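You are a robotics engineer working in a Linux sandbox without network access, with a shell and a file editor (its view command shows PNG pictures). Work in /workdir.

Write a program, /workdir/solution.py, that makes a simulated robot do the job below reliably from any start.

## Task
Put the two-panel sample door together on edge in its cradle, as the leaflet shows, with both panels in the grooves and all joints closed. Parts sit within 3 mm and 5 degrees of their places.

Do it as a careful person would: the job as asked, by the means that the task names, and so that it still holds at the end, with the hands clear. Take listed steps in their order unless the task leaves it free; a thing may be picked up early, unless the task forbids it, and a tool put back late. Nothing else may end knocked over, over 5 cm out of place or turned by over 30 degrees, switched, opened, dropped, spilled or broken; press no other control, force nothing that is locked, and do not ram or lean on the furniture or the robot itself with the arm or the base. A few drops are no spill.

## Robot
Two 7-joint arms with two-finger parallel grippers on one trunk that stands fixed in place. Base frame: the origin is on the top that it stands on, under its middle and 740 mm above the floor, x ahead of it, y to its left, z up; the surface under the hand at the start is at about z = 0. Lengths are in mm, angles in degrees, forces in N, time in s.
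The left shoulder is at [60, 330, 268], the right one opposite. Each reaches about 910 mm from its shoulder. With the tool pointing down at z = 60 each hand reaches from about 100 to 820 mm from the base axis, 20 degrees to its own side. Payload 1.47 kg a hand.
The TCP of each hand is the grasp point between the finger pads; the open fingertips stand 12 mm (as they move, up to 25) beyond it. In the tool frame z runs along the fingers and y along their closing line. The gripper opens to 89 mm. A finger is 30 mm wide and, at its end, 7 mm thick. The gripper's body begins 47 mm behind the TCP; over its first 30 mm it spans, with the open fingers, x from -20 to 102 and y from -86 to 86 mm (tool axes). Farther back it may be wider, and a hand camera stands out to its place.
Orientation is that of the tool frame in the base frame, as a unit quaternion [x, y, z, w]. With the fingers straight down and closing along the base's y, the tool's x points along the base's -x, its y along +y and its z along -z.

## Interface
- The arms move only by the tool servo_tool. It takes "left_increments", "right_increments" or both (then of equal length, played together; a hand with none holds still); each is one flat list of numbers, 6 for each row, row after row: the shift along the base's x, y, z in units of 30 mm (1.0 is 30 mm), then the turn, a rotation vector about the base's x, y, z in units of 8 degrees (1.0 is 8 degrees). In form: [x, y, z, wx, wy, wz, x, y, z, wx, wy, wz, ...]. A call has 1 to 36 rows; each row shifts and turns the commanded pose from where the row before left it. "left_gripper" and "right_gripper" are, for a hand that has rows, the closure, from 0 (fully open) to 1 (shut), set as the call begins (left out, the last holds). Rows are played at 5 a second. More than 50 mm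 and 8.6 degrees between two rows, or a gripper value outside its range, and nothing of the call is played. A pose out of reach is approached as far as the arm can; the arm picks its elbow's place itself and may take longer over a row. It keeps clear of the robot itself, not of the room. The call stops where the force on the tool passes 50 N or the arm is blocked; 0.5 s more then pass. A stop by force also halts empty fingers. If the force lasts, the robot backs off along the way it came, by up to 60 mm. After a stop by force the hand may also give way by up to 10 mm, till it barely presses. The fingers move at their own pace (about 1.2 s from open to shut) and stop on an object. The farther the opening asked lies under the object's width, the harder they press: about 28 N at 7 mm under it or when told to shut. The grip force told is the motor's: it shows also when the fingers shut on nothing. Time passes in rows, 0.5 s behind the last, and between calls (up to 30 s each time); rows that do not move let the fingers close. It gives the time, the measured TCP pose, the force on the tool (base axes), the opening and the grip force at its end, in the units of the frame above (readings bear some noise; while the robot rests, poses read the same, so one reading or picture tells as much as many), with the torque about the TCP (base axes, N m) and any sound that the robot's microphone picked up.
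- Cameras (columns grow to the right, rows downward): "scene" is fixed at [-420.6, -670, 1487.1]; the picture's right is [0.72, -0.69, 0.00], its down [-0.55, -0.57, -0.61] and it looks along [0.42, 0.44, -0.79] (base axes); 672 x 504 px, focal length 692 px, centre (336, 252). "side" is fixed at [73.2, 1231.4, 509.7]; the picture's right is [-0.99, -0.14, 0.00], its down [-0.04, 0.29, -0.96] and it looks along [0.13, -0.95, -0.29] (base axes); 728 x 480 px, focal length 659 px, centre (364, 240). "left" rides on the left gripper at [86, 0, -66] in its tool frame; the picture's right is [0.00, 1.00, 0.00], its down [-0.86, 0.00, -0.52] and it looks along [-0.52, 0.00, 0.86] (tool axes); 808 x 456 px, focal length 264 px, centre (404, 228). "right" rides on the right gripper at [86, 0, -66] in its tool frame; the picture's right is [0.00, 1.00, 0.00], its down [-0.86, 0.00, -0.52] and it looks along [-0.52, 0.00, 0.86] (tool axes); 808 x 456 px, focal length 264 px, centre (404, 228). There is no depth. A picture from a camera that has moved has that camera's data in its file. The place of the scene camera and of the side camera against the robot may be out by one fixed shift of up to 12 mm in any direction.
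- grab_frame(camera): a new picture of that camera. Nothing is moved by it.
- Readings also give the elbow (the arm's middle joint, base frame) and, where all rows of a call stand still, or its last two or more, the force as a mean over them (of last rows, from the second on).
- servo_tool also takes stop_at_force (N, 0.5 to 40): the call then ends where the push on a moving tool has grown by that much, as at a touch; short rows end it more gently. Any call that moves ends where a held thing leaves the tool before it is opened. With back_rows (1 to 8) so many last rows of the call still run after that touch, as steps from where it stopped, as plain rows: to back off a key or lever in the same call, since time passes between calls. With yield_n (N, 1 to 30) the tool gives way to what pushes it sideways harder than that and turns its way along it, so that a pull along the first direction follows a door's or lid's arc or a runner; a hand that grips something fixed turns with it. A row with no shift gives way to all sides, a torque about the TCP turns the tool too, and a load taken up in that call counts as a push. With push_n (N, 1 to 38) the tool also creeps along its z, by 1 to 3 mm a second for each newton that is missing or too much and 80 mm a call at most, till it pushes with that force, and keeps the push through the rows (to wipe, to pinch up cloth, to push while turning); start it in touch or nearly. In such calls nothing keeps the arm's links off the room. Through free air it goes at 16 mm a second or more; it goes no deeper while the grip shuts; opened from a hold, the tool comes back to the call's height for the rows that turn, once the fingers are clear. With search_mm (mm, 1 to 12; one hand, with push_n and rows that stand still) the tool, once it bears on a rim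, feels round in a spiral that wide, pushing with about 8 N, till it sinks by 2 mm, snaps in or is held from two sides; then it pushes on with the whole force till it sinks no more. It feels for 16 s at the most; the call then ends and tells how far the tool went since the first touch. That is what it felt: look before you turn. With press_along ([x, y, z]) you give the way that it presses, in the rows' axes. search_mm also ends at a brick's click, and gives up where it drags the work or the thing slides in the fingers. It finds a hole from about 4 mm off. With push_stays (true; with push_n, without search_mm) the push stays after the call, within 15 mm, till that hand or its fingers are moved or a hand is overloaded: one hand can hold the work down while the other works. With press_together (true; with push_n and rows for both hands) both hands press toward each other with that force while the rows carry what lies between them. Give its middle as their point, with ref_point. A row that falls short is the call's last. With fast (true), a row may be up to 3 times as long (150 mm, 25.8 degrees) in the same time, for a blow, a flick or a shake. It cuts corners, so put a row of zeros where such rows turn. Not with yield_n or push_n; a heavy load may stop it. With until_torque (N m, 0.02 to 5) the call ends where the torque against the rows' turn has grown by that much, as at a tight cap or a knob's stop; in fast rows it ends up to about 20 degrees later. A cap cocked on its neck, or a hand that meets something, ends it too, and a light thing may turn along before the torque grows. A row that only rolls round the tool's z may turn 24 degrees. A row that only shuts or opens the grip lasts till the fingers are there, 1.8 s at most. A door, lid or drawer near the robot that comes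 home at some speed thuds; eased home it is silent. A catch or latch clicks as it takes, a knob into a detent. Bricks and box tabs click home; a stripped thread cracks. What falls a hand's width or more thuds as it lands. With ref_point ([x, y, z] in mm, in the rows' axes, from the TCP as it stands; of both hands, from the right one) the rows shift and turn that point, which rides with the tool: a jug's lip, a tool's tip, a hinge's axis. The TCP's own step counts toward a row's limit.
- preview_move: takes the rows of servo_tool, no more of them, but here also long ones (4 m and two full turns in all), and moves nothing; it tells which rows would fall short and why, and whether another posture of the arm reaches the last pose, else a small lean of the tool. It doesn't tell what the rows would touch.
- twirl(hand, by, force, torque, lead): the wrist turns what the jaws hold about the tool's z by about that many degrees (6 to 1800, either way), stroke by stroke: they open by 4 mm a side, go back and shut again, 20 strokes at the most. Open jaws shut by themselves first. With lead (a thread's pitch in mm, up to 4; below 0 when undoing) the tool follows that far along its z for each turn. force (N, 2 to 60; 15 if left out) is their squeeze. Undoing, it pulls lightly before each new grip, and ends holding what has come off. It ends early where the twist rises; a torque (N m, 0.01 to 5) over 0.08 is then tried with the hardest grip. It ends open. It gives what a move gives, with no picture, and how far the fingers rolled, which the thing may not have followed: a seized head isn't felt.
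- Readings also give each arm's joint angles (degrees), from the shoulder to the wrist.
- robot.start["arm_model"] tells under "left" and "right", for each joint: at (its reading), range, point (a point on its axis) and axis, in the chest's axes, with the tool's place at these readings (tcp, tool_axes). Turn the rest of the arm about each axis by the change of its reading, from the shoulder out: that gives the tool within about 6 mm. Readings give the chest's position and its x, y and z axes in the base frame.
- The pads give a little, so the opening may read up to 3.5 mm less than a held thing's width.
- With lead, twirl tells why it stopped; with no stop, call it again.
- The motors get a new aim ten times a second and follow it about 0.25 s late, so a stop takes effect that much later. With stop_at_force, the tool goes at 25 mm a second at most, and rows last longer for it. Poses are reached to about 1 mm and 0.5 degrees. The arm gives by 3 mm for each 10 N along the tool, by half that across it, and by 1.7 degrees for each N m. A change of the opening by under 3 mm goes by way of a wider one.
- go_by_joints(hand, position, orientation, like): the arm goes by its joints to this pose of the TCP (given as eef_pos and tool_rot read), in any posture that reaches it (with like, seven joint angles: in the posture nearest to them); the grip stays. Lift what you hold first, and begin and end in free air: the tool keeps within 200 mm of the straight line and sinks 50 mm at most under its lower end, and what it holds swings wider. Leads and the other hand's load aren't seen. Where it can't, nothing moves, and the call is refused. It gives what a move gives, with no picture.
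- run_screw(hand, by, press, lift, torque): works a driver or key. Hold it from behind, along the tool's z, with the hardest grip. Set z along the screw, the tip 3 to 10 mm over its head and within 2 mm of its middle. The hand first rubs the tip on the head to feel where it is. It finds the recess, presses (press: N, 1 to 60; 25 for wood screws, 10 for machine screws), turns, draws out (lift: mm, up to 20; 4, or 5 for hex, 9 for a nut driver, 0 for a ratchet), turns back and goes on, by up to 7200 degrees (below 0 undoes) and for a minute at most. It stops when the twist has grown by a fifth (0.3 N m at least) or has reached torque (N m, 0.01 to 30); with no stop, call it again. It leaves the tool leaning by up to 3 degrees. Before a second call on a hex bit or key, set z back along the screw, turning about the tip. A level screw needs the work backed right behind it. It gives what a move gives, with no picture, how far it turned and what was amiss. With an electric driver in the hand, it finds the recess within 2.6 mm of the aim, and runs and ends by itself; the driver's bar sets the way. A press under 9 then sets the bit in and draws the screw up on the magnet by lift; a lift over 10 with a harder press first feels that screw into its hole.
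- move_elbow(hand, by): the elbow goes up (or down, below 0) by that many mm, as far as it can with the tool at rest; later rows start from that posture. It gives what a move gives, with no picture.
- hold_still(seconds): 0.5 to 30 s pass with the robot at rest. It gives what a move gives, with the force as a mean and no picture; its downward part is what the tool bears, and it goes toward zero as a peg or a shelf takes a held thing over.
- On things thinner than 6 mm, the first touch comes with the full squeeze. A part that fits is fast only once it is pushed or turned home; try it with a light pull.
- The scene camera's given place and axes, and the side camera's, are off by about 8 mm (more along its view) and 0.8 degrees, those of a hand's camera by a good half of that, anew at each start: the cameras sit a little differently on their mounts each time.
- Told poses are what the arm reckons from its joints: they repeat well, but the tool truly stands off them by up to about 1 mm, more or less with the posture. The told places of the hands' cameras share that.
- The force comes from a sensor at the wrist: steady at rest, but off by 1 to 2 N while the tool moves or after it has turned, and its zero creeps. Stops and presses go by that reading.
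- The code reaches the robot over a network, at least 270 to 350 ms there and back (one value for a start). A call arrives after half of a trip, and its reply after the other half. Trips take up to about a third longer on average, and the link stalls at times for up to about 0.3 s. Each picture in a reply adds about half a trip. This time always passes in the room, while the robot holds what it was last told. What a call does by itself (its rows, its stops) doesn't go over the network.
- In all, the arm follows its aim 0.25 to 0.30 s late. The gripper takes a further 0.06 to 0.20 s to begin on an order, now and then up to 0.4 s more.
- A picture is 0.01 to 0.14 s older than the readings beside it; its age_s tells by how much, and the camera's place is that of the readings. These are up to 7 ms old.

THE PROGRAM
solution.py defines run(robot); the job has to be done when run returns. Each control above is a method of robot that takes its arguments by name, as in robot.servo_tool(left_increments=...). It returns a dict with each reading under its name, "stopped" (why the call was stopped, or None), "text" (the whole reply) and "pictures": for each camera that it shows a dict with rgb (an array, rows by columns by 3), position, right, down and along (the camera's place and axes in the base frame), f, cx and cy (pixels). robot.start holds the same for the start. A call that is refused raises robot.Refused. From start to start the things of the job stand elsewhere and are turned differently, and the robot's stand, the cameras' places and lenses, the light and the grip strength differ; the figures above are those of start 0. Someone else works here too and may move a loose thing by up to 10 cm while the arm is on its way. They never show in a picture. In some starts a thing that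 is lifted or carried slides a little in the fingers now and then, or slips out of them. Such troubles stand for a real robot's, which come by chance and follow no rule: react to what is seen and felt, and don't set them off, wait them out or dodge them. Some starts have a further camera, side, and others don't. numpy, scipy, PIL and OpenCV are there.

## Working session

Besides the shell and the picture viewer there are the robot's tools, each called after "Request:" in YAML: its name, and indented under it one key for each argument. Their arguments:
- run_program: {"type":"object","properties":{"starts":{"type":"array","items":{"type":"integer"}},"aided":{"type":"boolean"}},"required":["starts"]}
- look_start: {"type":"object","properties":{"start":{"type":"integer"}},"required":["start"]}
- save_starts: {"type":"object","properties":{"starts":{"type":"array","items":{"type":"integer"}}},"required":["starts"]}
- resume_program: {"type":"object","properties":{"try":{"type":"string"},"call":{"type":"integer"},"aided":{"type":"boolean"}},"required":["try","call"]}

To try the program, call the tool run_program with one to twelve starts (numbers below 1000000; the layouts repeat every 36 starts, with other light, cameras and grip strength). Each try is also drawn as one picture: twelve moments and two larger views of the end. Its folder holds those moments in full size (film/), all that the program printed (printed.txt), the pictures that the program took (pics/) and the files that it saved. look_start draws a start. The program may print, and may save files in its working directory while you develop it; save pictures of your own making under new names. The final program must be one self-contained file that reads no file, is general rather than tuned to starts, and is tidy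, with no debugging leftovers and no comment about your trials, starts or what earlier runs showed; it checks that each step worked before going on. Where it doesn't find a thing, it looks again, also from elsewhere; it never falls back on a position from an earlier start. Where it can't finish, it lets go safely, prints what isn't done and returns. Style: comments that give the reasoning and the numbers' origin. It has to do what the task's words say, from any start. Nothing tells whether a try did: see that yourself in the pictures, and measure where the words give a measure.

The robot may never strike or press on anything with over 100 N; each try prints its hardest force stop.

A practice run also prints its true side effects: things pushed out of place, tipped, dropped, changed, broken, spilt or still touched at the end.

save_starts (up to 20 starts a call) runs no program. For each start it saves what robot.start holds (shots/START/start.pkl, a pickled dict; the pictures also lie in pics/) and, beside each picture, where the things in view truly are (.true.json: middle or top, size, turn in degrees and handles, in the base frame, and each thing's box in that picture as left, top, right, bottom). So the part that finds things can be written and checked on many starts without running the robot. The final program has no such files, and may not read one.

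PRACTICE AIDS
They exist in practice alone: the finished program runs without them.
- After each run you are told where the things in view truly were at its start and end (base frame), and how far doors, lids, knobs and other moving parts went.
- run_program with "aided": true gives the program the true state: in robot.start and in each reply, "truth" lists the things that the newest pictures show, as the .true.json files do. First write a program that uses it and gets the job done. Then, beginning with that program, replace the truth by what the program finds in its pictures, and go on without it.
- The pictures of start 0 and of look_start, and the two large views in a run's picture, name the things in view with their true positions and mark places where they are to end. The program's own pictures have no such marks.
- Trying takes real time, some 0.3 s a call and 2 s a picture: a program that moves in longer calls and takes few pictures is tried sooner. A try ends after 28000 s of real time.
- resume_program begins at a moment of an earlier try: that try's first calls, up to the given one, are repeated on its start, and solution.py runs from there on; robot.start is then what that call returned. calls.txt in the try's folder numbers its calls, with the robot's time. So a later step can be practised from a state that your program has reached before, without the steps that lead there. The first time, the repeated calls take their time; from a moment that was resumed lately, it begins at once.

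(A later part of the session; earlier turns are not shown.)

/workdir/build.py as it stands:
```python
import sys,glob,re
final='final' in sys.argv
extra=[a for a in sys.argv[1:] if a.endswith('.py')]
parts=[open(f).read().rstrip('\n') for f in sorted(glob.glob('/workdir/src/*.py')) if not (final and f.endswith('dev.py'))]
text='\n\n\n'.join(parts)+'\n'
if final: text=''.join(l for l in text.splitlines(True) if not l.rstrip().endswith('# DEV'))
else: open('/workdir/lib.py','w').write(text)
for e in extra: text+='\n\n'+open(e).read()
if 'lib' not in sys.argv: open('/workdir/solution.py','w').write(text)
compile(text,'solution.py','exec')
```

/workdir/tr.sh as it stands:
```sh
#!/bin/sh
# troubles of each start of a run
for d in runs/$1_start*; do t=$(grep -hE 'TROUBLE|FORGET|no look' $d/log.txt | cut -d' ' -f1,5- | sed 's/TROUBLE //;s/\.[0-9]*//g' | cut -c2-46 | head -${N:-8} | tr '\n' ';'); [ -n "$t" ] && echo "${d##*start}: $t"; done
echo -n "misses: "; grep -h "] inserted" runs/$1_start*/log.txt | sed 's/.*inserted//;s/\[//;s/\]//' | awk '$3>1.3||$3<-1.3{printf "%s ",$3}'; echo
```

Request:
run_program:
  starts: [186,187,188,189,190,191,192,193,194,195,196,197]

```text
start 186: the program ran to its end; ended at 1155 s after 577 calls; force stops 0; side effects: none; picture: runs/045_start186/film.png
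truly, at the start (base frame, mm): grooved door stile middle [171.0, 63.0, 23.0], turned -118.0 degrees; grooved door stile middle [191.0, -294.0, 23.0], turned -103.0 degrees; door end rail middle [348.0, 122.0, 33.0], turned -151.0 degrees; twin-grooved door rail middle [483.0, -95.0, 10.0], turned 52.0 degrees; door end rail middle [553.0, 202.0, 10.0], turned -10.0 degrees; small primed panel middle [321.0, -450.0, 78.0], turned -90.0 degrees; small primed panel middle [390.0, -450.0, 78.0], turned -90.0 degrees; leaflet middle [525.0, -450.0, 133.0], turned -90.0 degrees
truly, at the end (base frame, mm): grooved door stile middle [325.0, -130.0, 35.0], turned -90.0 degrees; grooved door stile middle [325.0, -130.0, 210.0], turned -90.0 degrees; door end rail middle [325.0, -278.0, 122.0], turned 90.0 degrees; twin-grooved door rail middle [325.0, -130.0, 122.0], turned 90.0 degrees; door end rail middle [325.0, 17.0, 122.0], turned -90.0 degrees; small primed panel middle [325.0, -56.0, 121.0], turned 90.0 degrees; small primed panel middle [325.0, -204.0, 121.0], turned 90.0 degrees
Looking again: a part has slipped out of the fingers.
Looking again: a part has slipped out of the fingers.
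Looking again: a part has slipped out of the fingers.
The door is together.

start 187: the program ran to its end; ended at 1539 s after 791 calls; force stops 0; side effects: none; picture: runs/045_start187/film.png
truly, at the start (base frame, mm): grooved door stile middle [259.0, 240.0, 23.0], turned -89.0 degrees; grooved door stile middle [181.0, -131.0, 23.0], turned -68.0 degrees; door end rail middle [264.0, 184.0, 55.0], turned -91.0 degrees; twin-grooved door rail middle [509.0, 224.0, 10.0], turned -99.0 degrees; door end rail middle [415.0, 48.0, 10.0], turned -163.0 degrees; small primed panel middle [321.0, -250.0, 78.0], turned -90.0 degrees; small primed panel middle [390.0, -250.0, 78.0], turned -90.0 degrees; leaflet middle [576.0, -115.0, 133.0], turned -90.0 degrees
truly, at the end (base frame, mm): grooved door stile middle [325.0, 70.0, 35.0], turned 90.0 degrees; grooved door stile middle [325.0, 69.0, 210.0], turned 90.0 degrees; door end rail middle [325.0, 217.0, 122.0], turned -90.0 degrees; twin-grooved door rail middle [325.0, 69.0, 122.0], turned -90.0 degrees; door end rail middle [325.0, -78.0, 122.0], turned 90.0 degrees; small primed panel middle [325.0, 144.0, 121.0], turned 90.0 degrees; small primed panel middle [325.0, -4.0, 121.0], turned -90.0 degrees; thick washer middle [240.0, -695.0, 24.0], turned -90.0 degrees; thick washer middle [240.0, -745.0, 24.0], turned -90.0 degrees
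Looking again: a part has slipped out of the fingers.
Looking again: something nearby has moved.
The door is together.

start 188: the program ran to its end; ended at 899 s after 423 calls; force stops 0; side effects: none; picture: runs/045_start188/film.png
truly, at the start (base frame, mm): grooved door stile middle [207.0, 244.0, 23.0], turned -90.0 degrees; grooved door stile middle [176.0, -195.0, 23.0], turned -77.0 degrees; door end rail middle [403.0, 413.0, 10.0], turned 48.0 degrees; twin-grooved door rail middle [86.0, 171.0, 10.0], turned -135.0 degrees; door end rail middle [397.0, 146.0, 10.0], turned 12.0 degrees; small primed panel middle [270.0, -300.0, 78.0], turned -90.0 degrees; small primed panel middle [340.0, -300.0, 78.0], turned -90.0 degrees; leaflet middle [503.0, -245.0, 133.0], turned -84.0 degrees
truly, at the end (base frame, mm): grooved door stile middle [275.0, 20.0, 35.0], turned 90.0 degrees; grooved door stile middle [276.0, 20.0, 210.0], turned 90.0 degrees; door end rail middle [276.0, 167.0, 122.0], turned -90.0 degrees; twin-grooved door rail middle [275.0, 20.0, 122.0], turned 90.0 degrees; door end rail middle [275.0, -128.0, 122.0], turned 90.0 degrees; small primed panel middle [276.0, 93.0, 121.0], turned 90.0 degrees; small primed panel middle [275.0, -54.0, 121.0], turned -90.0 degrees; thick washer middle [190.0, -745.0, 24.0], turned -90.0 degrees
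The door is together.

start 189: the program ran to its end; ended at 1173 s after 549 calls; force stops 0; side effects: none; picture: runs/045_start189/film.png
truly, at the start (base frame, mm): grooved door stile middle [241.0, 298.0, 23.0], turned -85.0 degrees; grooved door stile middle [210.0, -88.0, 23.0], turned -70.0 degrees; door end rail middle [349.0, 555.0, 10.0], turned -11.0 degrees; twin-grooved door rail middle [47.0, 167.0, 10.0], turned -17.0 degrees; door end rail middle [92.0, 82.0, 10.0], turned -179.0 degrees; small primed panel middle [321.0, -250.0, 78.0], turned -90.0 degrees; small primed panel middle [390.0, -250.0, 78.0], turned -90.0 degrees; leaflet middle [561.0, -117.0, 133.0], turned -95.0 degrees
truly, at the end (base frame, mm): grooved door stile middle [325.0, 70.0, 35.0], turned 90.0 degrees; grooved door stile middle [325.0, 70.0, 210.0], turned 90.0 degrees; door end rail middle [325.0, 218.0, 122.0], turned -90.0 degrees; twin-grooved door rail middle [325.0, 70.0, 122.0], turned 90.0 degrees; door end rail middle [325.0, -77.0, 122.0], turned 90.0 degrees; small primed panel middle [325.0, 143.0, 121.0], turned 90.0 degrees; small primed panel middle [325.0, -3.0, 121.0], turned -90.0 degrees; thick washer middle [240.0, -695.0, 24.0], turned -90.0 degrees; thick washer middle [240.0, -745.0, 24.0], turned -90.0 degrees
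The door is together.

start 190: the program ran to its end; ended at 915 s after 445 calls; force stops 0; side effects: none; picture: runs/045_start190/film.png
truly, at the start (base frame, mm): grooved door stile middle [259.0, 621.0, 23.0], turned -90.0 degrees; grooved door stile middle [201.0, 161.0, 23.0], turned -107.0 degrees; door end rail middle [422.0, 661.0, 36.0], turned -17.0 degrees; twin-grooved door rail middle [193.0, 495.0, 10.0], turned -2.0 degrees; door end rail middle [59.0, 508.0, 10.0], turned -53.0 degrees; small primed panel middle [320.0, 50.0, 78.0], turned -90.0 degrees; small primed panel middle [390.0, 50.0, 78.0], turned -90.0 degrees; leaflet middle [557.0, 30.0, 133.0], turned -83.0 degrees
truly, at the end (base frame, mm): grooved door stile middle [325.0, 370.0, 35.0], turned -90.0 degrees; grooved door stile middle [325.0, 369.0, 210.0], turned 90.0 degrees; door end rail middle [325.0, 517.0, 122.0], turned -90.0 degrees; twin-grooved door rail middle [325.0, 369.0, 122.0], turned 90.0 degrees; door end rail middle [325.0, 222.0, 122.0], turned 89.0 degrees; small primed panel middle [325.0, 444.0, 121.0], turned 90.0 degrees; small primed panel middle [325.0, 296.0, 121.0], turned -90.0 degrees
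The door is together.

start 191: the program ran to its end; ended at 838 s after 413 calls; force stops 0; side effects: none; picture: runs/045_start191/film.png
truly, at the start (base frame, mm): grooved door stile middle [160.0, 66.0, 23.0], turned -75.0 degrees; grooved door stile middle [255.0, -209.0, 23.0], turned -87.0 degrees; door end rail middle [572.0, 214.0, 10.0], turned -24.0 degrees; twin-grooved door rail middle [479.0, 386.0, 10.0], turned 128.0 degrees; door end rail middle [537.0, -4.0, 10.0], turned 81.0 degrees; small primed panel middle [321.0, -350.0, 78.0], turned -90.0 degrees; small primed panel middle [390.0, -350.0, 78.0], turned -90.0 degrees; leaflet middle [542.0, -336.0, 133.0], turned -99.0 degrees
truly, at the end (base frame, mm): grooved door stile middle [325.0, -30.0, 35.0], turned -90.0 degrees; grooved door stile middle [325.0, -30.0, 210.0], turned -90.0 degrees; door end rail middle [325.0, 117.0, 122.0], turned -90.0 degrees; twin-grooved door rail middle [325.0, -30.0, 122.0], turned -90.0 degrees; door end rail middle [325.0, -177.0, 122.0], turned 90.0 degrees; small primed panel middle [325.0, 43.0, 121.0], turned 90.0 degrees; small primed panel middle [325.0, -104.0, 121.0], turned 90.0 degrees
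The door is together.

start 192: the program ran to its end; ended at 961 s after 459 calls; force stops 0; side effects: none; picture: runs/045_start192/film.png
truly, at the start (base frame, mm): grooved door stile middle [112.0, 717.0, 23.0], turned -133.0 degrees; grooved door stile middle [230.0, 231.0, 23.0], turned -75.0 degrees; door end rail middle [575.0, 694.0, 10.0], turned -55.0 degrees; twin-grooved door rail middle [179.0, 495.0, 10.0], turned -47.0 degrees; door end rail middle [461.0, 612.0, 10.0], turned -116.0 degrees; small primed panel middle [320.0, 150.0, 78.0], turned -90.0 degrees; small primed panel middle [390.0, 150.0, 78.0], turned -90.0 degrees; leaflet middle [526.0, 337.0, 133.0], turned -90.0 degrees; drilled jig plate middle [324.0, -275.0, 16.0], turned -90.0 degrees
truly, at the end (base frame, mm): grooved door stile middle [325.0, 471.0, 35.0], turned -90.0 degrees; grooved door stile middle [325.0, 470.0, 210.0], turned 90.0 degrees; door end rail middle [325.0, 618.0, 122.0], turned -90.0 degrees; twin-grooved door rail middle [325.0, 471.0, 122.0], turned 91.0 degrees; door end rail middle [325.0, 323.0, 122.0], turned 90.0 degrees; small primed panel middle [325.0, 545.0, 121.0], turned 90.0 degrees; small primed panel middle [325.0, 396.0, 121.0], turned -90.0 degrees
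Looking again: a part has slipped out of the fingers.
The door is together.

start 193: the program ran to its end; ended at 1081 s after 547 calls; force stops 0; side effects: none; picture: runs/045_start193/film.png
truly, at the start (base frame, mm): grooved door stile middle [244.0, 311.0, 23.0], turned -96.0 degrees; grooved door stile middle [191.0, -104.0, 23.0], turned -90.0 degrees; door end rail middle [107.0, 133.0, 10.0], turned 18.0 degrees; twin-grooved door rail middle [431.0, 193.0, 10.0], turned -159.0 degrees; door end rail middle [568.0, 282.0, 10.0], turned -22.0 degrees; small primed panel middle [320.0, -250.0, 78.0], turned -90.0 degrees; small primed panel middle [390.0, -250.0, 78.0], turned -90.0 degrees; leaflet middle [556.0, -221.0, 133.0], turned -103.0 degrees
truly, at the end (base frame, mm): grooved door stile middle [325.0, 70.0, 35.0], turned 90.0 degrees; grooved door stile middle [325.0, 70.0, 210.0], turned 90.0 degrees; door end rail middle [325.0, -78.0, 122.0], turned 90.0 degrees; twin-grooved door rail middle [325.0, 70.0, 122.0], turned 90.0 degrees; door end rail middle [325.0, 217.0, 122.0], turned -90.0 degrees; small primed panel middle [325.0, 143.0, 121.0], turned 90.0 degrees; small primed panel middle [325.0, -4.0, 121.0], turned -90.0 degrees; thick washer middle [240.0, -695.0, 24.0], turned -90.0 degrees; thick washer middle [240.0, -745.0, 24.0], turned -90.0 degrees
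Looking again: a part has slipped out of the fingers.
Looking again: the right arm finds no clear way.
The door is together.

start 194: the program ran to its end; ended at 922 s after 441 calls; force stops 0; side effects: none; picture: runs/045_start194/film.png
truly, at the start (base frame, mm): grooved door stile middle [194.0, 59.0, 23.0], turned 99.0 degrees; grooved door stile middle [182.0, -341.0, 23.0], turned -77.0 degrees; door end rail middle [335.0, 282.0, 10.0], turned 86.0 degrees; twin-grooved door rail middle [552.0, 93.0, 10.0], turned 169.0 degrees; door end rail middle [266.0, 11.0, 16.0], turned -5.0 degrees; small primed panel middle [321.0, -450.0, 78.0], turned -90.0 degrees; small primed panel middle [390.0, -450.0, 78.0], turned -90.0 degrees; leaflet middle [574.0, -477.0, 133.0], turned -84.0 degrees
truly, at the end (base frame, mm): grooved door stile middle [325.0, -130.0, 35.0], turned 90.0 degrees; grooved door stile middle [326.0, -129.0, 210.0], turned -90.0 degrees; door end rail middle [326.0, 18.0, 122.0], turned -90.0 degrees; twin-grooved door rail middle [326.0, -130.0, 122.0], turned 90.0 degrees; door end rail middle [326.0, -277.0, 122.0], turned 90.0 degrees; small primed panel middle [326.0, -56.0, 121.0], turned -90.0 degrees; small primed panel middle [326.0, -204.0, 121.0], turned 90.0 degrees
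Looking again: a part has slipped out of the fingers.
The door is together.

start 195: the program ran to its end; ended at 822 s after 416 calls; force stops 0; side effects: none; picture: runs/045_start195/film.png
truly, at the start (base frame, mm): grooved door stile middle [243.0, 764.0, 23.0], turned -179.0 degrees; grooved door stile middle [221.0, 218.0, 23.0], turned -89.0 degrees; door end rail middle [483.0, 510.0, 10.0], turned -106.0 degrees; twin-grooved door rail middle [71.0, 538.0, 10.0], turned -171.0 degrees; door end rail middle [524.0, 699.0, 10.0], turned -17.0 degrees; small primed panel middle [320.0, 50.0, 78.0], turned -90.0 degrees; small primed panel middle [390.0, 50.0, 78.0], turned -90.0 degrees; leaflet middle [546.0, 132.0, 133.0], turned -98.0 degrees
truly, at the end (base frame, mm): grooved door stile middle [325.0, 371.0, 35.0], turned -90.0 degrees; grooved door stile middle [326.0, 371.0, 210.0], turned -90.0 degrees; door end rail middle [325.0, 224.0, 122.0], turned 90.0 degrees; twin-grooved door rail middle [325.0, 371.0, 122.0], turned -90.0 degrees; door end rail middle [326.0, 518.0, 122.0], turned -90.0 degrees; small primed panel middle [325.0, 444.0, 121.0], turned 90.0 degrees; small primed panel middle [325.0, 297.0, 121.0], turned -90.0 degrees
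The door is together.

start 196: the program ran to its end; ended at 897 s after 440 calls; force stops 0; side effects: none; picture: runs/045_start196/film.png
truly, at the start (base frame, mm): grooved door stile middle [564.0, 314.0, 23.0], turned 141.0 degrees; grooved door stile middle [164.0, -203.0, 23.0], turned -79.0 degrees; door end rail middle [493.0, 103.0, 10.0], turned 68.0 degrees; twin-grooved door rail middle [180.0, 104.0, 10.0], turned -151.0 degrees; door end rail middle [485.0, -25.0, 10.0], turned -9.0 degrees; small primed panel middle [321.0, -350.0, 78.0], turned -90.0 degrees; small primed panel middle [390.0, -350.0, 78.0], turned -90.0 degrees; leaflet middle [577.0, -381.0, 133.0], turned -79.0 degrees
truly, at the end (base frame, mm): grooved door stile middle [325.0, -30.0, 35.0], turned -90.0 degrees; grooved door stile middle [325.0, -30.0, 210.0], turned -90.0 degrees; door end rail middle [325.0, 117.0, 122.0], turned -90.0 degrees; twin-grooved door rail middle [325.0, -30.0, 122.0], turned 90.0 degrees; door end rail middle [326.0, -178.0, 122.0], turned 90.0 degrees; small primed panel middle [325.0, 43.0, 121.0], turned 90.0 degrees; small primed panel middle [325.0, -104.0, 121.0], turned -90.0 degrees
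The door is together.

start 197: the program ran to its end; ended at 866 s after 422 calls; force stops 0; side effects: none; picture: runs/045_start197/film.png
truly, at the start (base frame, mm): grooved door stile middle [121.0, 36.0, 23.0], turned -94.0 degrees; grooved door stile middle [197.0, -205.0, 23.0], turned -88.0 degrees; door end rail middle [361.0, -18.0, 10.0], turned -2.0 degrees; twin-grooved door rail middle [532.0, 219.0, 23.0], turned -114.0 degrees; door end rail middle [509.0, 284.0, 10.0], turned 91.0 degrees; small primed panel middle [271.0, -350.0, 78.0], turned -90.0 degrees; small primed panel middle [340.0, -350.0, 78.0], turned -90.0 degrees; leaflet middle [503.0, -353.0, 133.0], turned -102.0 degrees
truly, at the end (base frame, mm): grooved door stile middle [275.0, -30.0, 35.0], turned -90.0 degrees; grooved door stile middle [275.0, -30.0, 210.0], turned -90.0 degrees; door end rail middle [275.0, -178.0, 122.0], turned 91.0 degrees; twin-grooved door rail middle [275.0, -30.0, 122.0], turned -90.0 degrees; door end rail middle [275.0, 117.0, 122.0], turned -90.0 degrees; small primed panel middle [275.0, 43.0, 121.0], turned 90.0 degrees; small primed panel middle [275.0, -103.0, 121.0], turned -90.0 degrees
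The door is together.
```

```bash
cd /workdir && ./tr.sh 045 && python3 build.py final && cp solution.py keep/final_045.py && wc -l solution.py && sed -n 1,330p solution.py
```

```text
186: c103 a part has slipped out of the fingers;c104 FORGET stile [171 64 92];c136 a part has slipped out of the fingers;c137 FORGET stile [174 62 92];c170 a part has slipped out of the fingers;c171 FORGET stile [ 325 -130 143];
187: c149 FORGET endrail [390 539 9 ];c261 a part has slipped out of the fingers;c262 FORGET twin [458 217 165];c277 FORGET endrail [395 537 9];c524 FORGET endrail [328 -78 120];c653 something nearby has moved;
189: c88 no look at [ 46 167 9] [-0 0 0];c151 no look at [ 46 166 9] [-0 0 0];
192: c48 no look at [324 470 0] [-0 0 0];c109 a part has slipped out of the fingers;c110 FORGET stile [324 470 70];
193: c118 a part has slipped out of the fingers;c119 FORGET stile [392 154 223];c423 the right arm finds no clear way;
194: c183 a part has slipped out of the fingers;c184 FORGET endrail [245 11 76];
misses: 19.64 19.66 1.82 137.87 20.7 138.21 
2517 solution.py
"""Put the two-panel sample door together in its cradle."""
import contextlib
import itertools
from collections import namedtuple
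from functools import cache, cached_property, partial
from operator import itemgetter

import cv2
import numpy as np
from scipy.optimize import least_squares
from scipy.sparse.csgraph import dijkstra
from scipy.spatial import ConvexHull
from scipy.spatial.transform import Rotation


# ----------------------------------------------------------------------------------------------
# Geometry. Lengths are in mm and angles in degrees; a pose is a 4 x 4 matrix.
# ----------------------------------------------------------------------------------------------

EX, EY, EZ = np.eye(3)
FAR = 2000      # beyond all that matters
first = itemgetter(0)


def turn(axis, degrees):
    """Rotation matrix about a unit axis; a stack of them for an array of angles."""
    k = np.array([[0, -axis[2], axis[1]], [axis[2], 0, -axis[0]], [-axis[1], axis[0], 0]])
    angle = np.radians(np.asarray(degrees, float))[..., None, None]
    return np.eye(3) + np.sin(angle) * k + (1 - np.cos(angle)) * (k @ k)


def pose(place=(0, 0, 0), axes=np.eye(3)):
    place, axes = np.asarray(place, float), np.asarray(axes, float)
    result = np.zeros(np.broadcast_shapes(place.shape[:-1], axes.shape[:-2]) + (4, 4))
    result[..., :3, :3], result[..., :3, 3], result[..., 3, 3] = axes, place, 1
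    return result


def inverse(frame):
    return np.linalg.inv(frame)


def carry(frame, points):
    """Points (n, 3) given in a frame, or in each of a stack of frames, in the outer frame."""
    return points @ np.swapaxes(frame[..., :3, :3], -1, -2) + frame[..., None, :3, 3]


def shifted(frame, by):
    return pose(by) @ frame


def nudge(six):
    """The pose for a shift and a rotation vector."""
    six = np.asarray(six, float)
    return pose(six[..., :3], Rotation.from_rotvec(six[..., 3:], degrees=True).as_matrix())


def difference(start, end):
    """Shift and rotation vector, in the outer frame's axes, that lead from one pose to another."""
    spin = Rotation.from_matrix(end[:3, :3] @ start[:3, :3].T).as_rotvec(degrees=True)
    return np.r_[end[:3, 3] - start[:3, 3], spin]


def between(start, end, share):
    """The pose at that share of the straight way from one pose to another."""
    step = nudge(share * difference(start, end))
    return pose(start[:3, 3] + step[..., :3, 3], step[..., :3, :3] @ start[:3, :3])


def straight_way(start, end, count):
    return between(start, end, np.linspace(0, 1, count)[:, None])


def length(vectors):
    return np.sqrt((np.asarray(vectors) ** 2).sum(-1))


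def unit(vectors):
    return vectors / (length(vectors)[..., None] + 1e-12)


def apart(start, end):
    """Distance and angle between two poses."""
    six = difference(start, end)
    return length(six[:3]), length(six[3:])


def wrap(degrees):
    return (degrees + 180) % 360 - 180


def both(half):
    return -half, half


def grid(xs, ys, zs):
    """All combinations of the coordinates: for three pairs, the corners of a box."""
    return np.array(list(itertools.product(xs, ys, zs)), float)


def bearing(azimuth, elevation):
    return turn(EZ, azimuth) @ turn(EY, -elevation) @ EX


class Shape:
    """A union of convex solids, each given by its corners, with points strung along its edges.

    boxes: corner sets whose bounds stand for the shape in collision checks. Each is kept as a
    frame, a low corner and a high one.
    half_turns: the axes about which a half turn leaves the shape as it was.
    """

    def __init__(self, solids, boxes=None, half_turns=(), spacing=4):
        self.corners = np.concatenate(solids)
        self.low, self.high = self.corners.min(0), self.corners.max(0)
        self.bounds = np.c_[np.r_[np.eye(3), -np.eye(3)], np.r_[-self.high, self.low]]
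        self.boxes = [(pose(), box.min(0), box.max(0)) for box in boxes or solids]
        self.twins = [pose()] + [pose(axes=turn(axis, 180)) for axis in half_turns]
        self.faces = [np.unique(ConvexHull(s).equations.round(5), axis=0) for s in solids]
        self.edges = []
        for solid, faces in zip(solids, self.faces):
            lies_on = np.abs(solid @ faces[:, :3].T + faces[:, 3]) < 0.02
            for i, j in itertools.combinations(range(len(solid)), 2):
                if (lies_on[i] & lies_on[j]).sum() >= 2 and length(solid[j] - solid[i]) > 5:
                    self.edges.append(solid[[i, j]])
        samples = [self._sample_edge(*edge, spacing) for edge in self.edges]
        self.points, self.tangents, self.outward = map(np.concatenate, zip(*samples))
        self.probes = np.r_[self.points, self.points[self.holds(self.points / 2)] / 2]

    def _sample_edge(self, a, b, spacing):
        """Points of a solid's edge at which the whole shape has an edge too.

        A small ring round the point tells: on a flat face half of it lies in the air.
        """
        count, tangent = max(1, round(length(b - a) / spacing)), unit(b - a)
        points = a + np.outer((np.arange(count) + 0.5) / count, b - a)
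        ring = turn(tangent, np.arange(0, 360, 5)) @ unit(np.cross(tangent, (0.3, 0.5, 0.8)))
        in_air = ~self.holds(points[:, None] + 0.1 * ring)
        keep = in_air.any(1) & (np.abs(in_air.sum(1) - 36) > 2)
        return points[keep], np.tile(tangent, (keep.sum(), 1)), unit(in_air @ ring)[keep]

    @cached_property
    def ridges(self):
        """The long outer edges, once for each direction that a half turn doesn't repeat."""
        hull, kept = np.unique(ConvexHull(self.corners).equations.round(5), axis=0), []
        for edge in self.edges + [edge[::-1] for edge in self.edges]:
            outer = (np.abs(edge @ hull[:, :3].T + hull[:, 3]) < 0.02).all(0).sum() >= 2
            repeats = any(length(carry(twin, edge) - old).max() < 5
                          for twin in self.twins for old in kept)
            if outer and length(edge[1] - edge[0]) > 100 and not repeats:
                kept.append(edge)
        return kept

    @cached_property
    def sketch(self):
        """For quick tries: 70 of the edge points, their tangents, and a table of which of them
        show from each of 9 x 9 x 9 directions."""
        index = np.linspace(0, len(self.points) - 1, 70).astype(int)
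        lifted = (self.points + 0.2 * self.outward)[index]
        eyes = 5000 * unit(grid(*[range(-4, 5)] * 3))
        shows = np.array([~self.hides(eye, lifted) for eye in eyes])
        return self.points[index], self.tangents[index], shows

    def holds(self, points, margin=1e-3):
        return np.any([(points @ f[:, :3].T + f[:, 3] < margin).all(-1) for f in self.faces], 0)

    def hides(self, eye, points):
        """Which lines of sight from the eye to the points pass through the shape."""
        def cuts(faces, ends):
            rate = faces[:, :3] @ (ends - eye).T + 1e-12
            share = -(faces[:, :3] @ eye + faces[:, 3])[:, None] / rate
            enters = np.where(rate < 0, share, 0).max(0, initial=0)
            return enters < np.where(rate > 0, share, 1).min(0, initial=1)

        hidden = cuts(self.bounds, points)
        if hidden.any():
            hidden[hidden] = np.any([cuts(faces, points[hidden]) for faces in self.faces], 0)
        return hidden


# ----------------------------------------------------------------------------------------------
# The kit. All sizes were measured in close pictures of it, to about 0.2 mm. In each part's own
# frame x runs through the door's thickness, y along the stiles and z along the rails.
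# ----------------------------------------------------------------------------------------------

HALF_THICK, HALF_WIDE = 9.5, 22.5       # stiles and rails are cut from 19 x 45 stock
HALF_GROOVE, GROOVE_DEPTH = 3.65, 8.0
STILE_END, RAIL_PITCH = 170.0, 147.5    # from the stile's middle to its end and outer mortises
SHOULDER, TENON_TIP = 65.0, 86.0        # from the rail's middle
HALF_PANEL = np.array([3.0, 58.0, 72.0])
CRADLE_FLOOR, CHEEK_TOP = 12.0, 36.0


def make_cradle():
    """A board with two pairs of cheeks and two end stops, each with a 3 x 6 lead-in."""
    solids = [grid(both(37.5), both(195), (0, CRADLE_FLOOR))]
    cheek = np.r_[grid([9.9], (85, 145), (CRADLE_FLOOR, 30)), grid([12.9], (85, 145), [CHEEK_TOP]),
                  grid([30], (85, 145), (CRADLE_FLOOR, CHEEK_TOP))]
    stop = np.r_[grid(both(22), [170.5], (CRADLE_FLOOR, 28)), grid(both(22), [173.5], [34]),
                 grid(both(22), [190], (CRADLE_FLOOR, 34))]
    for end in both(1):
        solids += [cheek * (-1, end, 1), cheek * (1, end, 1), stop * (1, end, 1)]
    return Shape(solids, half_turns=[EZ], spacing=6)


def make_slotted_block():
    cuts = (-90, -63.7), (-56.3, -3.7), (3.7, 56.3), (63.7, 90)
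    solids = [grid(both(90), side, (0, 26)) for side in ((-35, -15), (15, 35))]
    solids += [grid(xs, both(15), (0, 26)) for xs in cuts]
    return Shape(solids, [np.concatenate(solids)], [EZ], spacing=6)


def make_rack():
    solids = [grid(xs, both(70), (6, 26)) for xs in ((-58, -35.8), both(28.2), (35.8, 58))]
    solids.append(grid(both(58), both(70), (0, 6)))
    return Shape(solids, half_turns=[EZ], spacing=6)


def make_stile():
    """The groove opens toward +z; it holds three mortises, 30 long and 24 deep."""
    last, groove, wide = RAIL_PITCH + 15, both(HALF_GROOVE), both(HALF_WIDE)
    solids = [grid(groove, both(last), (-HALF_WIDE, HALF_WIDE - 24))]
    for side in both(1):
        solids += [grid((HALF_GROOVE, HALF_THICK), both(STILE_END), wide) * (side, 1, 1),
                   grid(groove, (last, STILE_END), wide) * (1, side, 1),
                   grid(groove, (15, last - 30), (HALF_WIDE - 24, HALF_WIDE - GROOVE_DEPTH))
                   * (1, side, 1)]
    return Shape(solids, [np.concatenate(solids)], [EZ])


def make_rail(grooved_sides, half_turns):
    """grooved_sides: the signs of y at which the rail's edge has a groove."""
    long = both(SHOULDER)
    core = [side * (HALF_WIDE - GROOVE_DEPTH * (side in grooved_sides)) for side in both(1)]
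    face = grid((HALF_GROOVE, HALF_THICK), both(HALF_WIDE), long)
    body = [face, face * (-1, 1, 1), grid(both(HALF_GROOVE), core, long)]
    tenon = np.r_[grid(both(3.3), both(14.6), (SHOULDER, TENON_TIP - 4)),
                  grid(both(1.6), both(12.5), [TENON_TIP])]
    tenons = [tenon, tenon * (1, 1, -1)]
    return Shape(body + tenons, [np.concatenate(body)] + tenons, half_turns, spacing=3)


def make_panel():
    """A board whose edges are eased from 6 to 3.6 over their last 2."""
    thick, wide, tall = HALF_PANEL
    solid = np.r_[grid(both(thick), both(wide - 2), both(tall - 2)),
                  grid(both(1.8), both(wide), both(tall))]
    return Shape([solid], half_turns=[EX, EY, EZ], spacing=3)


def make_leaflet():
    """An A3 board that leans back by 30 degrees from the front edge of a thin plate, with a
    prop behind it."""
    leaning, board = pose(4 * EZ, turn(EY, 30)), grid((0, 0.5), both(210), (0, 300))
    plate, prop = grid((0, 195), both(212), (-6, 5)), grid((110, 195), both(190), (0, 170))
    leaflet = Shape([carry(leaning, board)], [plate, prop], spacing=10)
    leaflet.boxes.append((leaning, np.array([0, -212, 0]), np.array([20, 212, 303])))
    return leaflet


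CRADLE, BLOCK, RACK, LEAFLET = make_cradle(), make_slotted_block(), make_rack(), make_leaflet()
RACK_SLOTS = [pose((x, 0, 6 + HALF_PANEL[2])) for x in both(32)]
STILE, PANEL = make_stile(), make_panel()
RAIL = make_rail((), [EX, EY, EZ])      # any rail, as long as its grooves haven't been seen
END_RAIL, TWIN_RAIL = make_rail((1,), [EY]), make_rail((-1, 1), [EX, EY, EZ])
RAILS = RAIL, END_RAIL, TWIN_RAIL
FIXTURES = CRADLE, BLOCK, RACK, LEAFLET


class Body:
    """A thing on the table and the pose at which it was last seen."""

    def __init__(self, shape, where):
        self.shape, self.pose = shape, where
        self.share = 0                  # of its edges, that showed when it was found
        self.grooves = np.zeros(2)      # evidence of one in each narrow side, the low one first

    @property
    def place(self):
        return self.pose[:3, 3]

    def points(self):
        return carry(self.pose, self.shape.points)

    def face_groove(self):
        """Give the frame a half turn if the single groove has shown on the other side."""
        if self.grooves[0] > self.grooves[1]:
            lengthwise = np.eye(3)[self.shape.high.argmax()]
            self.pose = self.pose @ pose(axes=turn(lengthwise, 180))
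            self.grooves = self.grooves[::-1]


# ----------------------------------------------------------------------------------------------
# Vision. Straight edges are matched between pictures into lines in space, the known shapes are
# tried along these lines, and the best tries are fitted to the edges to a fraction of a pixel.
# ----------------------------------------------------------------------------------------------

# Spreads (three shifts, three turns) that the fits allow. The first two are the robot's own
# figures for a camera's mount and for the tool's true place against the told one.
MOUNT_SPREAD = np.array([4, 4, 6, 0.5, 0.5, 0.5])
VIEW_SPREAD = np.array([0.6, 0.6, 0.6, 0.1, 0.1, 0.1])
LOOSE = np.array([30, 30, 30, 20, 20, 20.0])
SNUG = np.array([1, 1, 1, 0.3, 0.3, 0.3])
UPRIGHT = np.array([30, 30, 0.02, 0.01, 0.01, 20])
CLEAR_SHARE = 0.66      # of a shape's edges; a false pose doesn't show as many


def told_pose(picture):
    axes = Rotation.from_matrix(np.c_[picture["right"], picture["down"], picture["along"]])
    return pose(picture["position"], axes.as_matrix())


class Camera:
    """A hand's camera: its told place in the tool frame and the error of that place."""

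    def __init__(self, picture, tool):
        self.mount = inverse(tool) @ told_pose(picture)
        self.error, self.table_warmth = np.zeros(6), 0

    def tool_pose(self, eye, target, roll):
        """The tool's pose for a look at the target, which then shows 8 degrees above the
        picture's middle, away from the fingers."""
        along = unit(target - eye)
        right = unit(np.cross(along, EX + 0.01 * EY))
        axes = np.c_[right, np.cross(along, right), along] @ turn(EZ, roll) @ turn(EX, -8)
        return pose(eye, axes) @ inverse(self.mount)

    def takes_in(self, tool, points):
        """Which points lie well inside the picture, and above the fingertips in it."""
        x, y, z = carry(inverse(tool @ self.mount), points).T
```

View /workdir/runs/045_start187/film.png

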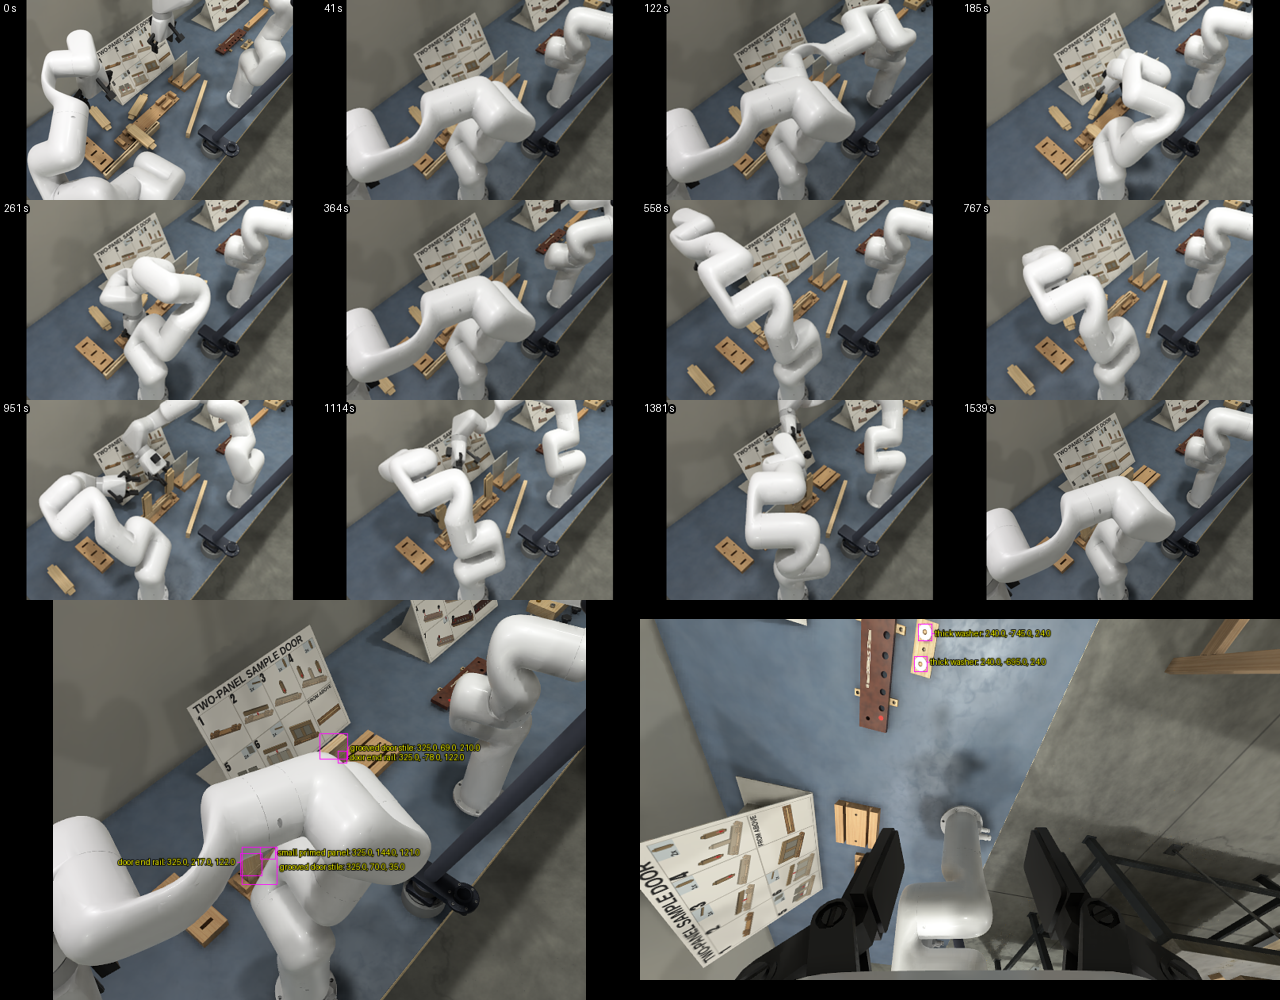

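```bash
cd /workdir && for d in runs/045_start*; do grep -H "] inserted" $d/log.txt | sed 's/runs\/045_start//' | awk '{v=$NF; gsub(/\]/,"",v); if (v+0>1.3||v+0<-1.3) print}'; done; echo; cat lg.sh; grep -n -B14 -A14 "FORGET endrail \[32" runs/045_start187/log.txt | cut -c1-170
```

```text
#!/bin/sh
# lg.sh run start [pattern to drop]
grep -v -E "\] (leg|slide|open_to|text|calibrated|surveyed|REFUSED${3:+|$3})" runs/$1_start$2/log.txt | sed -e 's/array//g; s/np.float64//g; s/ u[0-9]*\]/]/' | cut -c1-${W:-170}
334-[c494 p135 t979 u165] leg right [ 401. -230. 304.] [ -4. 16. 7. 92. 20. 122. 48.] off 2 open 69.20
335-[c495 p135 t981 u165] leg right [ 502. -317. 301.] [ 2. 17. -1. 82. 1. 108. 112.] off 0 open 69.20
336-[c498 p136 t985 u166] leg right [ 500. -154. 294.] [ 27. 22. 7. 78. -20. 108. 88.] off 0 open 69.20
337-[c501 p137 t990 u167] leg right [434. -98. 287.] [ 36. 22. 13. 83. -27. 113. 136.] off 2 open 69.20
338-[c504 p138 t996 u168] leg right [ 251. -156. 281.] [ 17. -47. 44. 144. -10. 82. 144.] off 1 open 69.20
339-[c507 p139 t1001 u169] leg right [ 334. -328. 315.] [ 5. -44. -5. 140. -0. 81. 124.] off 1 open 69.20
340-[c509 p140 t1002 u170] leaflet [-3.11 2.07 0. -0. -0. 0.5 ]
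341-[c509 p140 t1002 u170] searched [array([ 389.48, -250.43])] ('panel', array([ 389.5, -250.4, 78.7])) ('panel', array([ 320.4, -250.3, 78.2])) ('stile', array([325.2, 
342-[c510 p140 t1007 u170] leg right [400. -8. 311.] [ 36. -9. 2. 117. 14. 65. 32.] off 0 open 69.20
343-[c513 p141 t1012 u171] leg right [408. 125. 314.] [43. 25. 9. 70. 3. 90. -4.] off 1 open 69.20
344-[c516 p142 t1017 u173] leg right [292. 119. 325.] [ 43. 10. 21. 88. -0. 87. -88.] off 4 open 69.20
345-[c519 p143 t1022 u174] leg right [232. 57. 315.] [ 48. -15. 18. 119. 2. 71. -116.] off 0 open 69.20
346-[c522 p144 t1027 u175] leg right [284. -57. 299.] [ 63. -38. -21. 143. 9. 60. -140.] off 0 open 69.20
347-[c524 p145 t1028 u175] leaflet [-0.32 0. -0.01 0. -0. -0.08]
348:[c524 p145 t1028 u176] FORGET endrail [328.68 -78.35 120.45]
349-[c524 p145 t1028 u178] searched [array([326.35, 71.21])] ('panel', array([ 389.5, -250.4, 78.7])) ('panel', array([ 320.4, -250.3, 78.2])) ('stile', array([325.2, 69.
350-[c525 p145 t1035 u179] leg right [ 339. -303. 234.] [ 43. -36. -66. 143. 21. 80. -144.] off 1 open 69.20
351-[c528 p146 t1041 u179] leg right [ 417. -214. 284.] [ 76. -44. -65. 130. 1. 70. -40.] off 2 open 69.20
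352-[c531 p147 t1046 u180] leg right [397. 8. 310.] [ 70. 11. -22. 90. -7. 92. 48.] off 0 open 69.20
353-[c534 p148 t1051 u181] leg right [389. 51. 295.] [ 67. 18. -19. 82. -0. 94. -8.] off 5 open 69.20
354-[c537 p149 t1058 u182] leg right [234. -73. 315.] [ 51. -35. 6. 134. -1. 79. -124.] off 0 open 69.20
355-[c539 p150 t1059 u183] leaflet [ 0.17 -1.18 0.01 0. -0. 0.09]
356-[c539 p150 t1059 u183] searched [array([328.68, -78.35])] ('panel', array([ 389.5, -250.4, 78.7])) ('panel', array([ 320.4, -250.3, 78.2])) ('stile', array([325.2, 69
357-[c539 p150 t1059 u183] grooves (array([326., 71., 121.]), array([0.98, 0.85])) (array([398., 538., 9.]), array([-0.96, 1.22])) (array([324., -77., 122.]), array([-0.8
358-[c539 p150 t1059 u183] == advance left end rail endrail [397.93 537.6 9.42] wanted tilt 1
359-[c540 p150 t1064 u184] leg right [ 365. -380. 378.] [-12. -32. 3. 122. -1. 90. -62.] off 1 open 69.20
360-[c541 p150 t1066 u184] leg right [ 137. -619. 437.] [-75. -30. 0. 110. 0. 100. 0.] off 3 open 69.20
361-[c542 p150 t1069 u184] leg left [428. 571. 108.] [-63. 25. 28. 107. -0. 76. 80.] off 3 open 68.30
362-[c545 p151 t1076 u185] leg left [441. 489. 96.] [ -34. 15. 29. 127. -44. 67. -120.] off 1 open 68.30
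```

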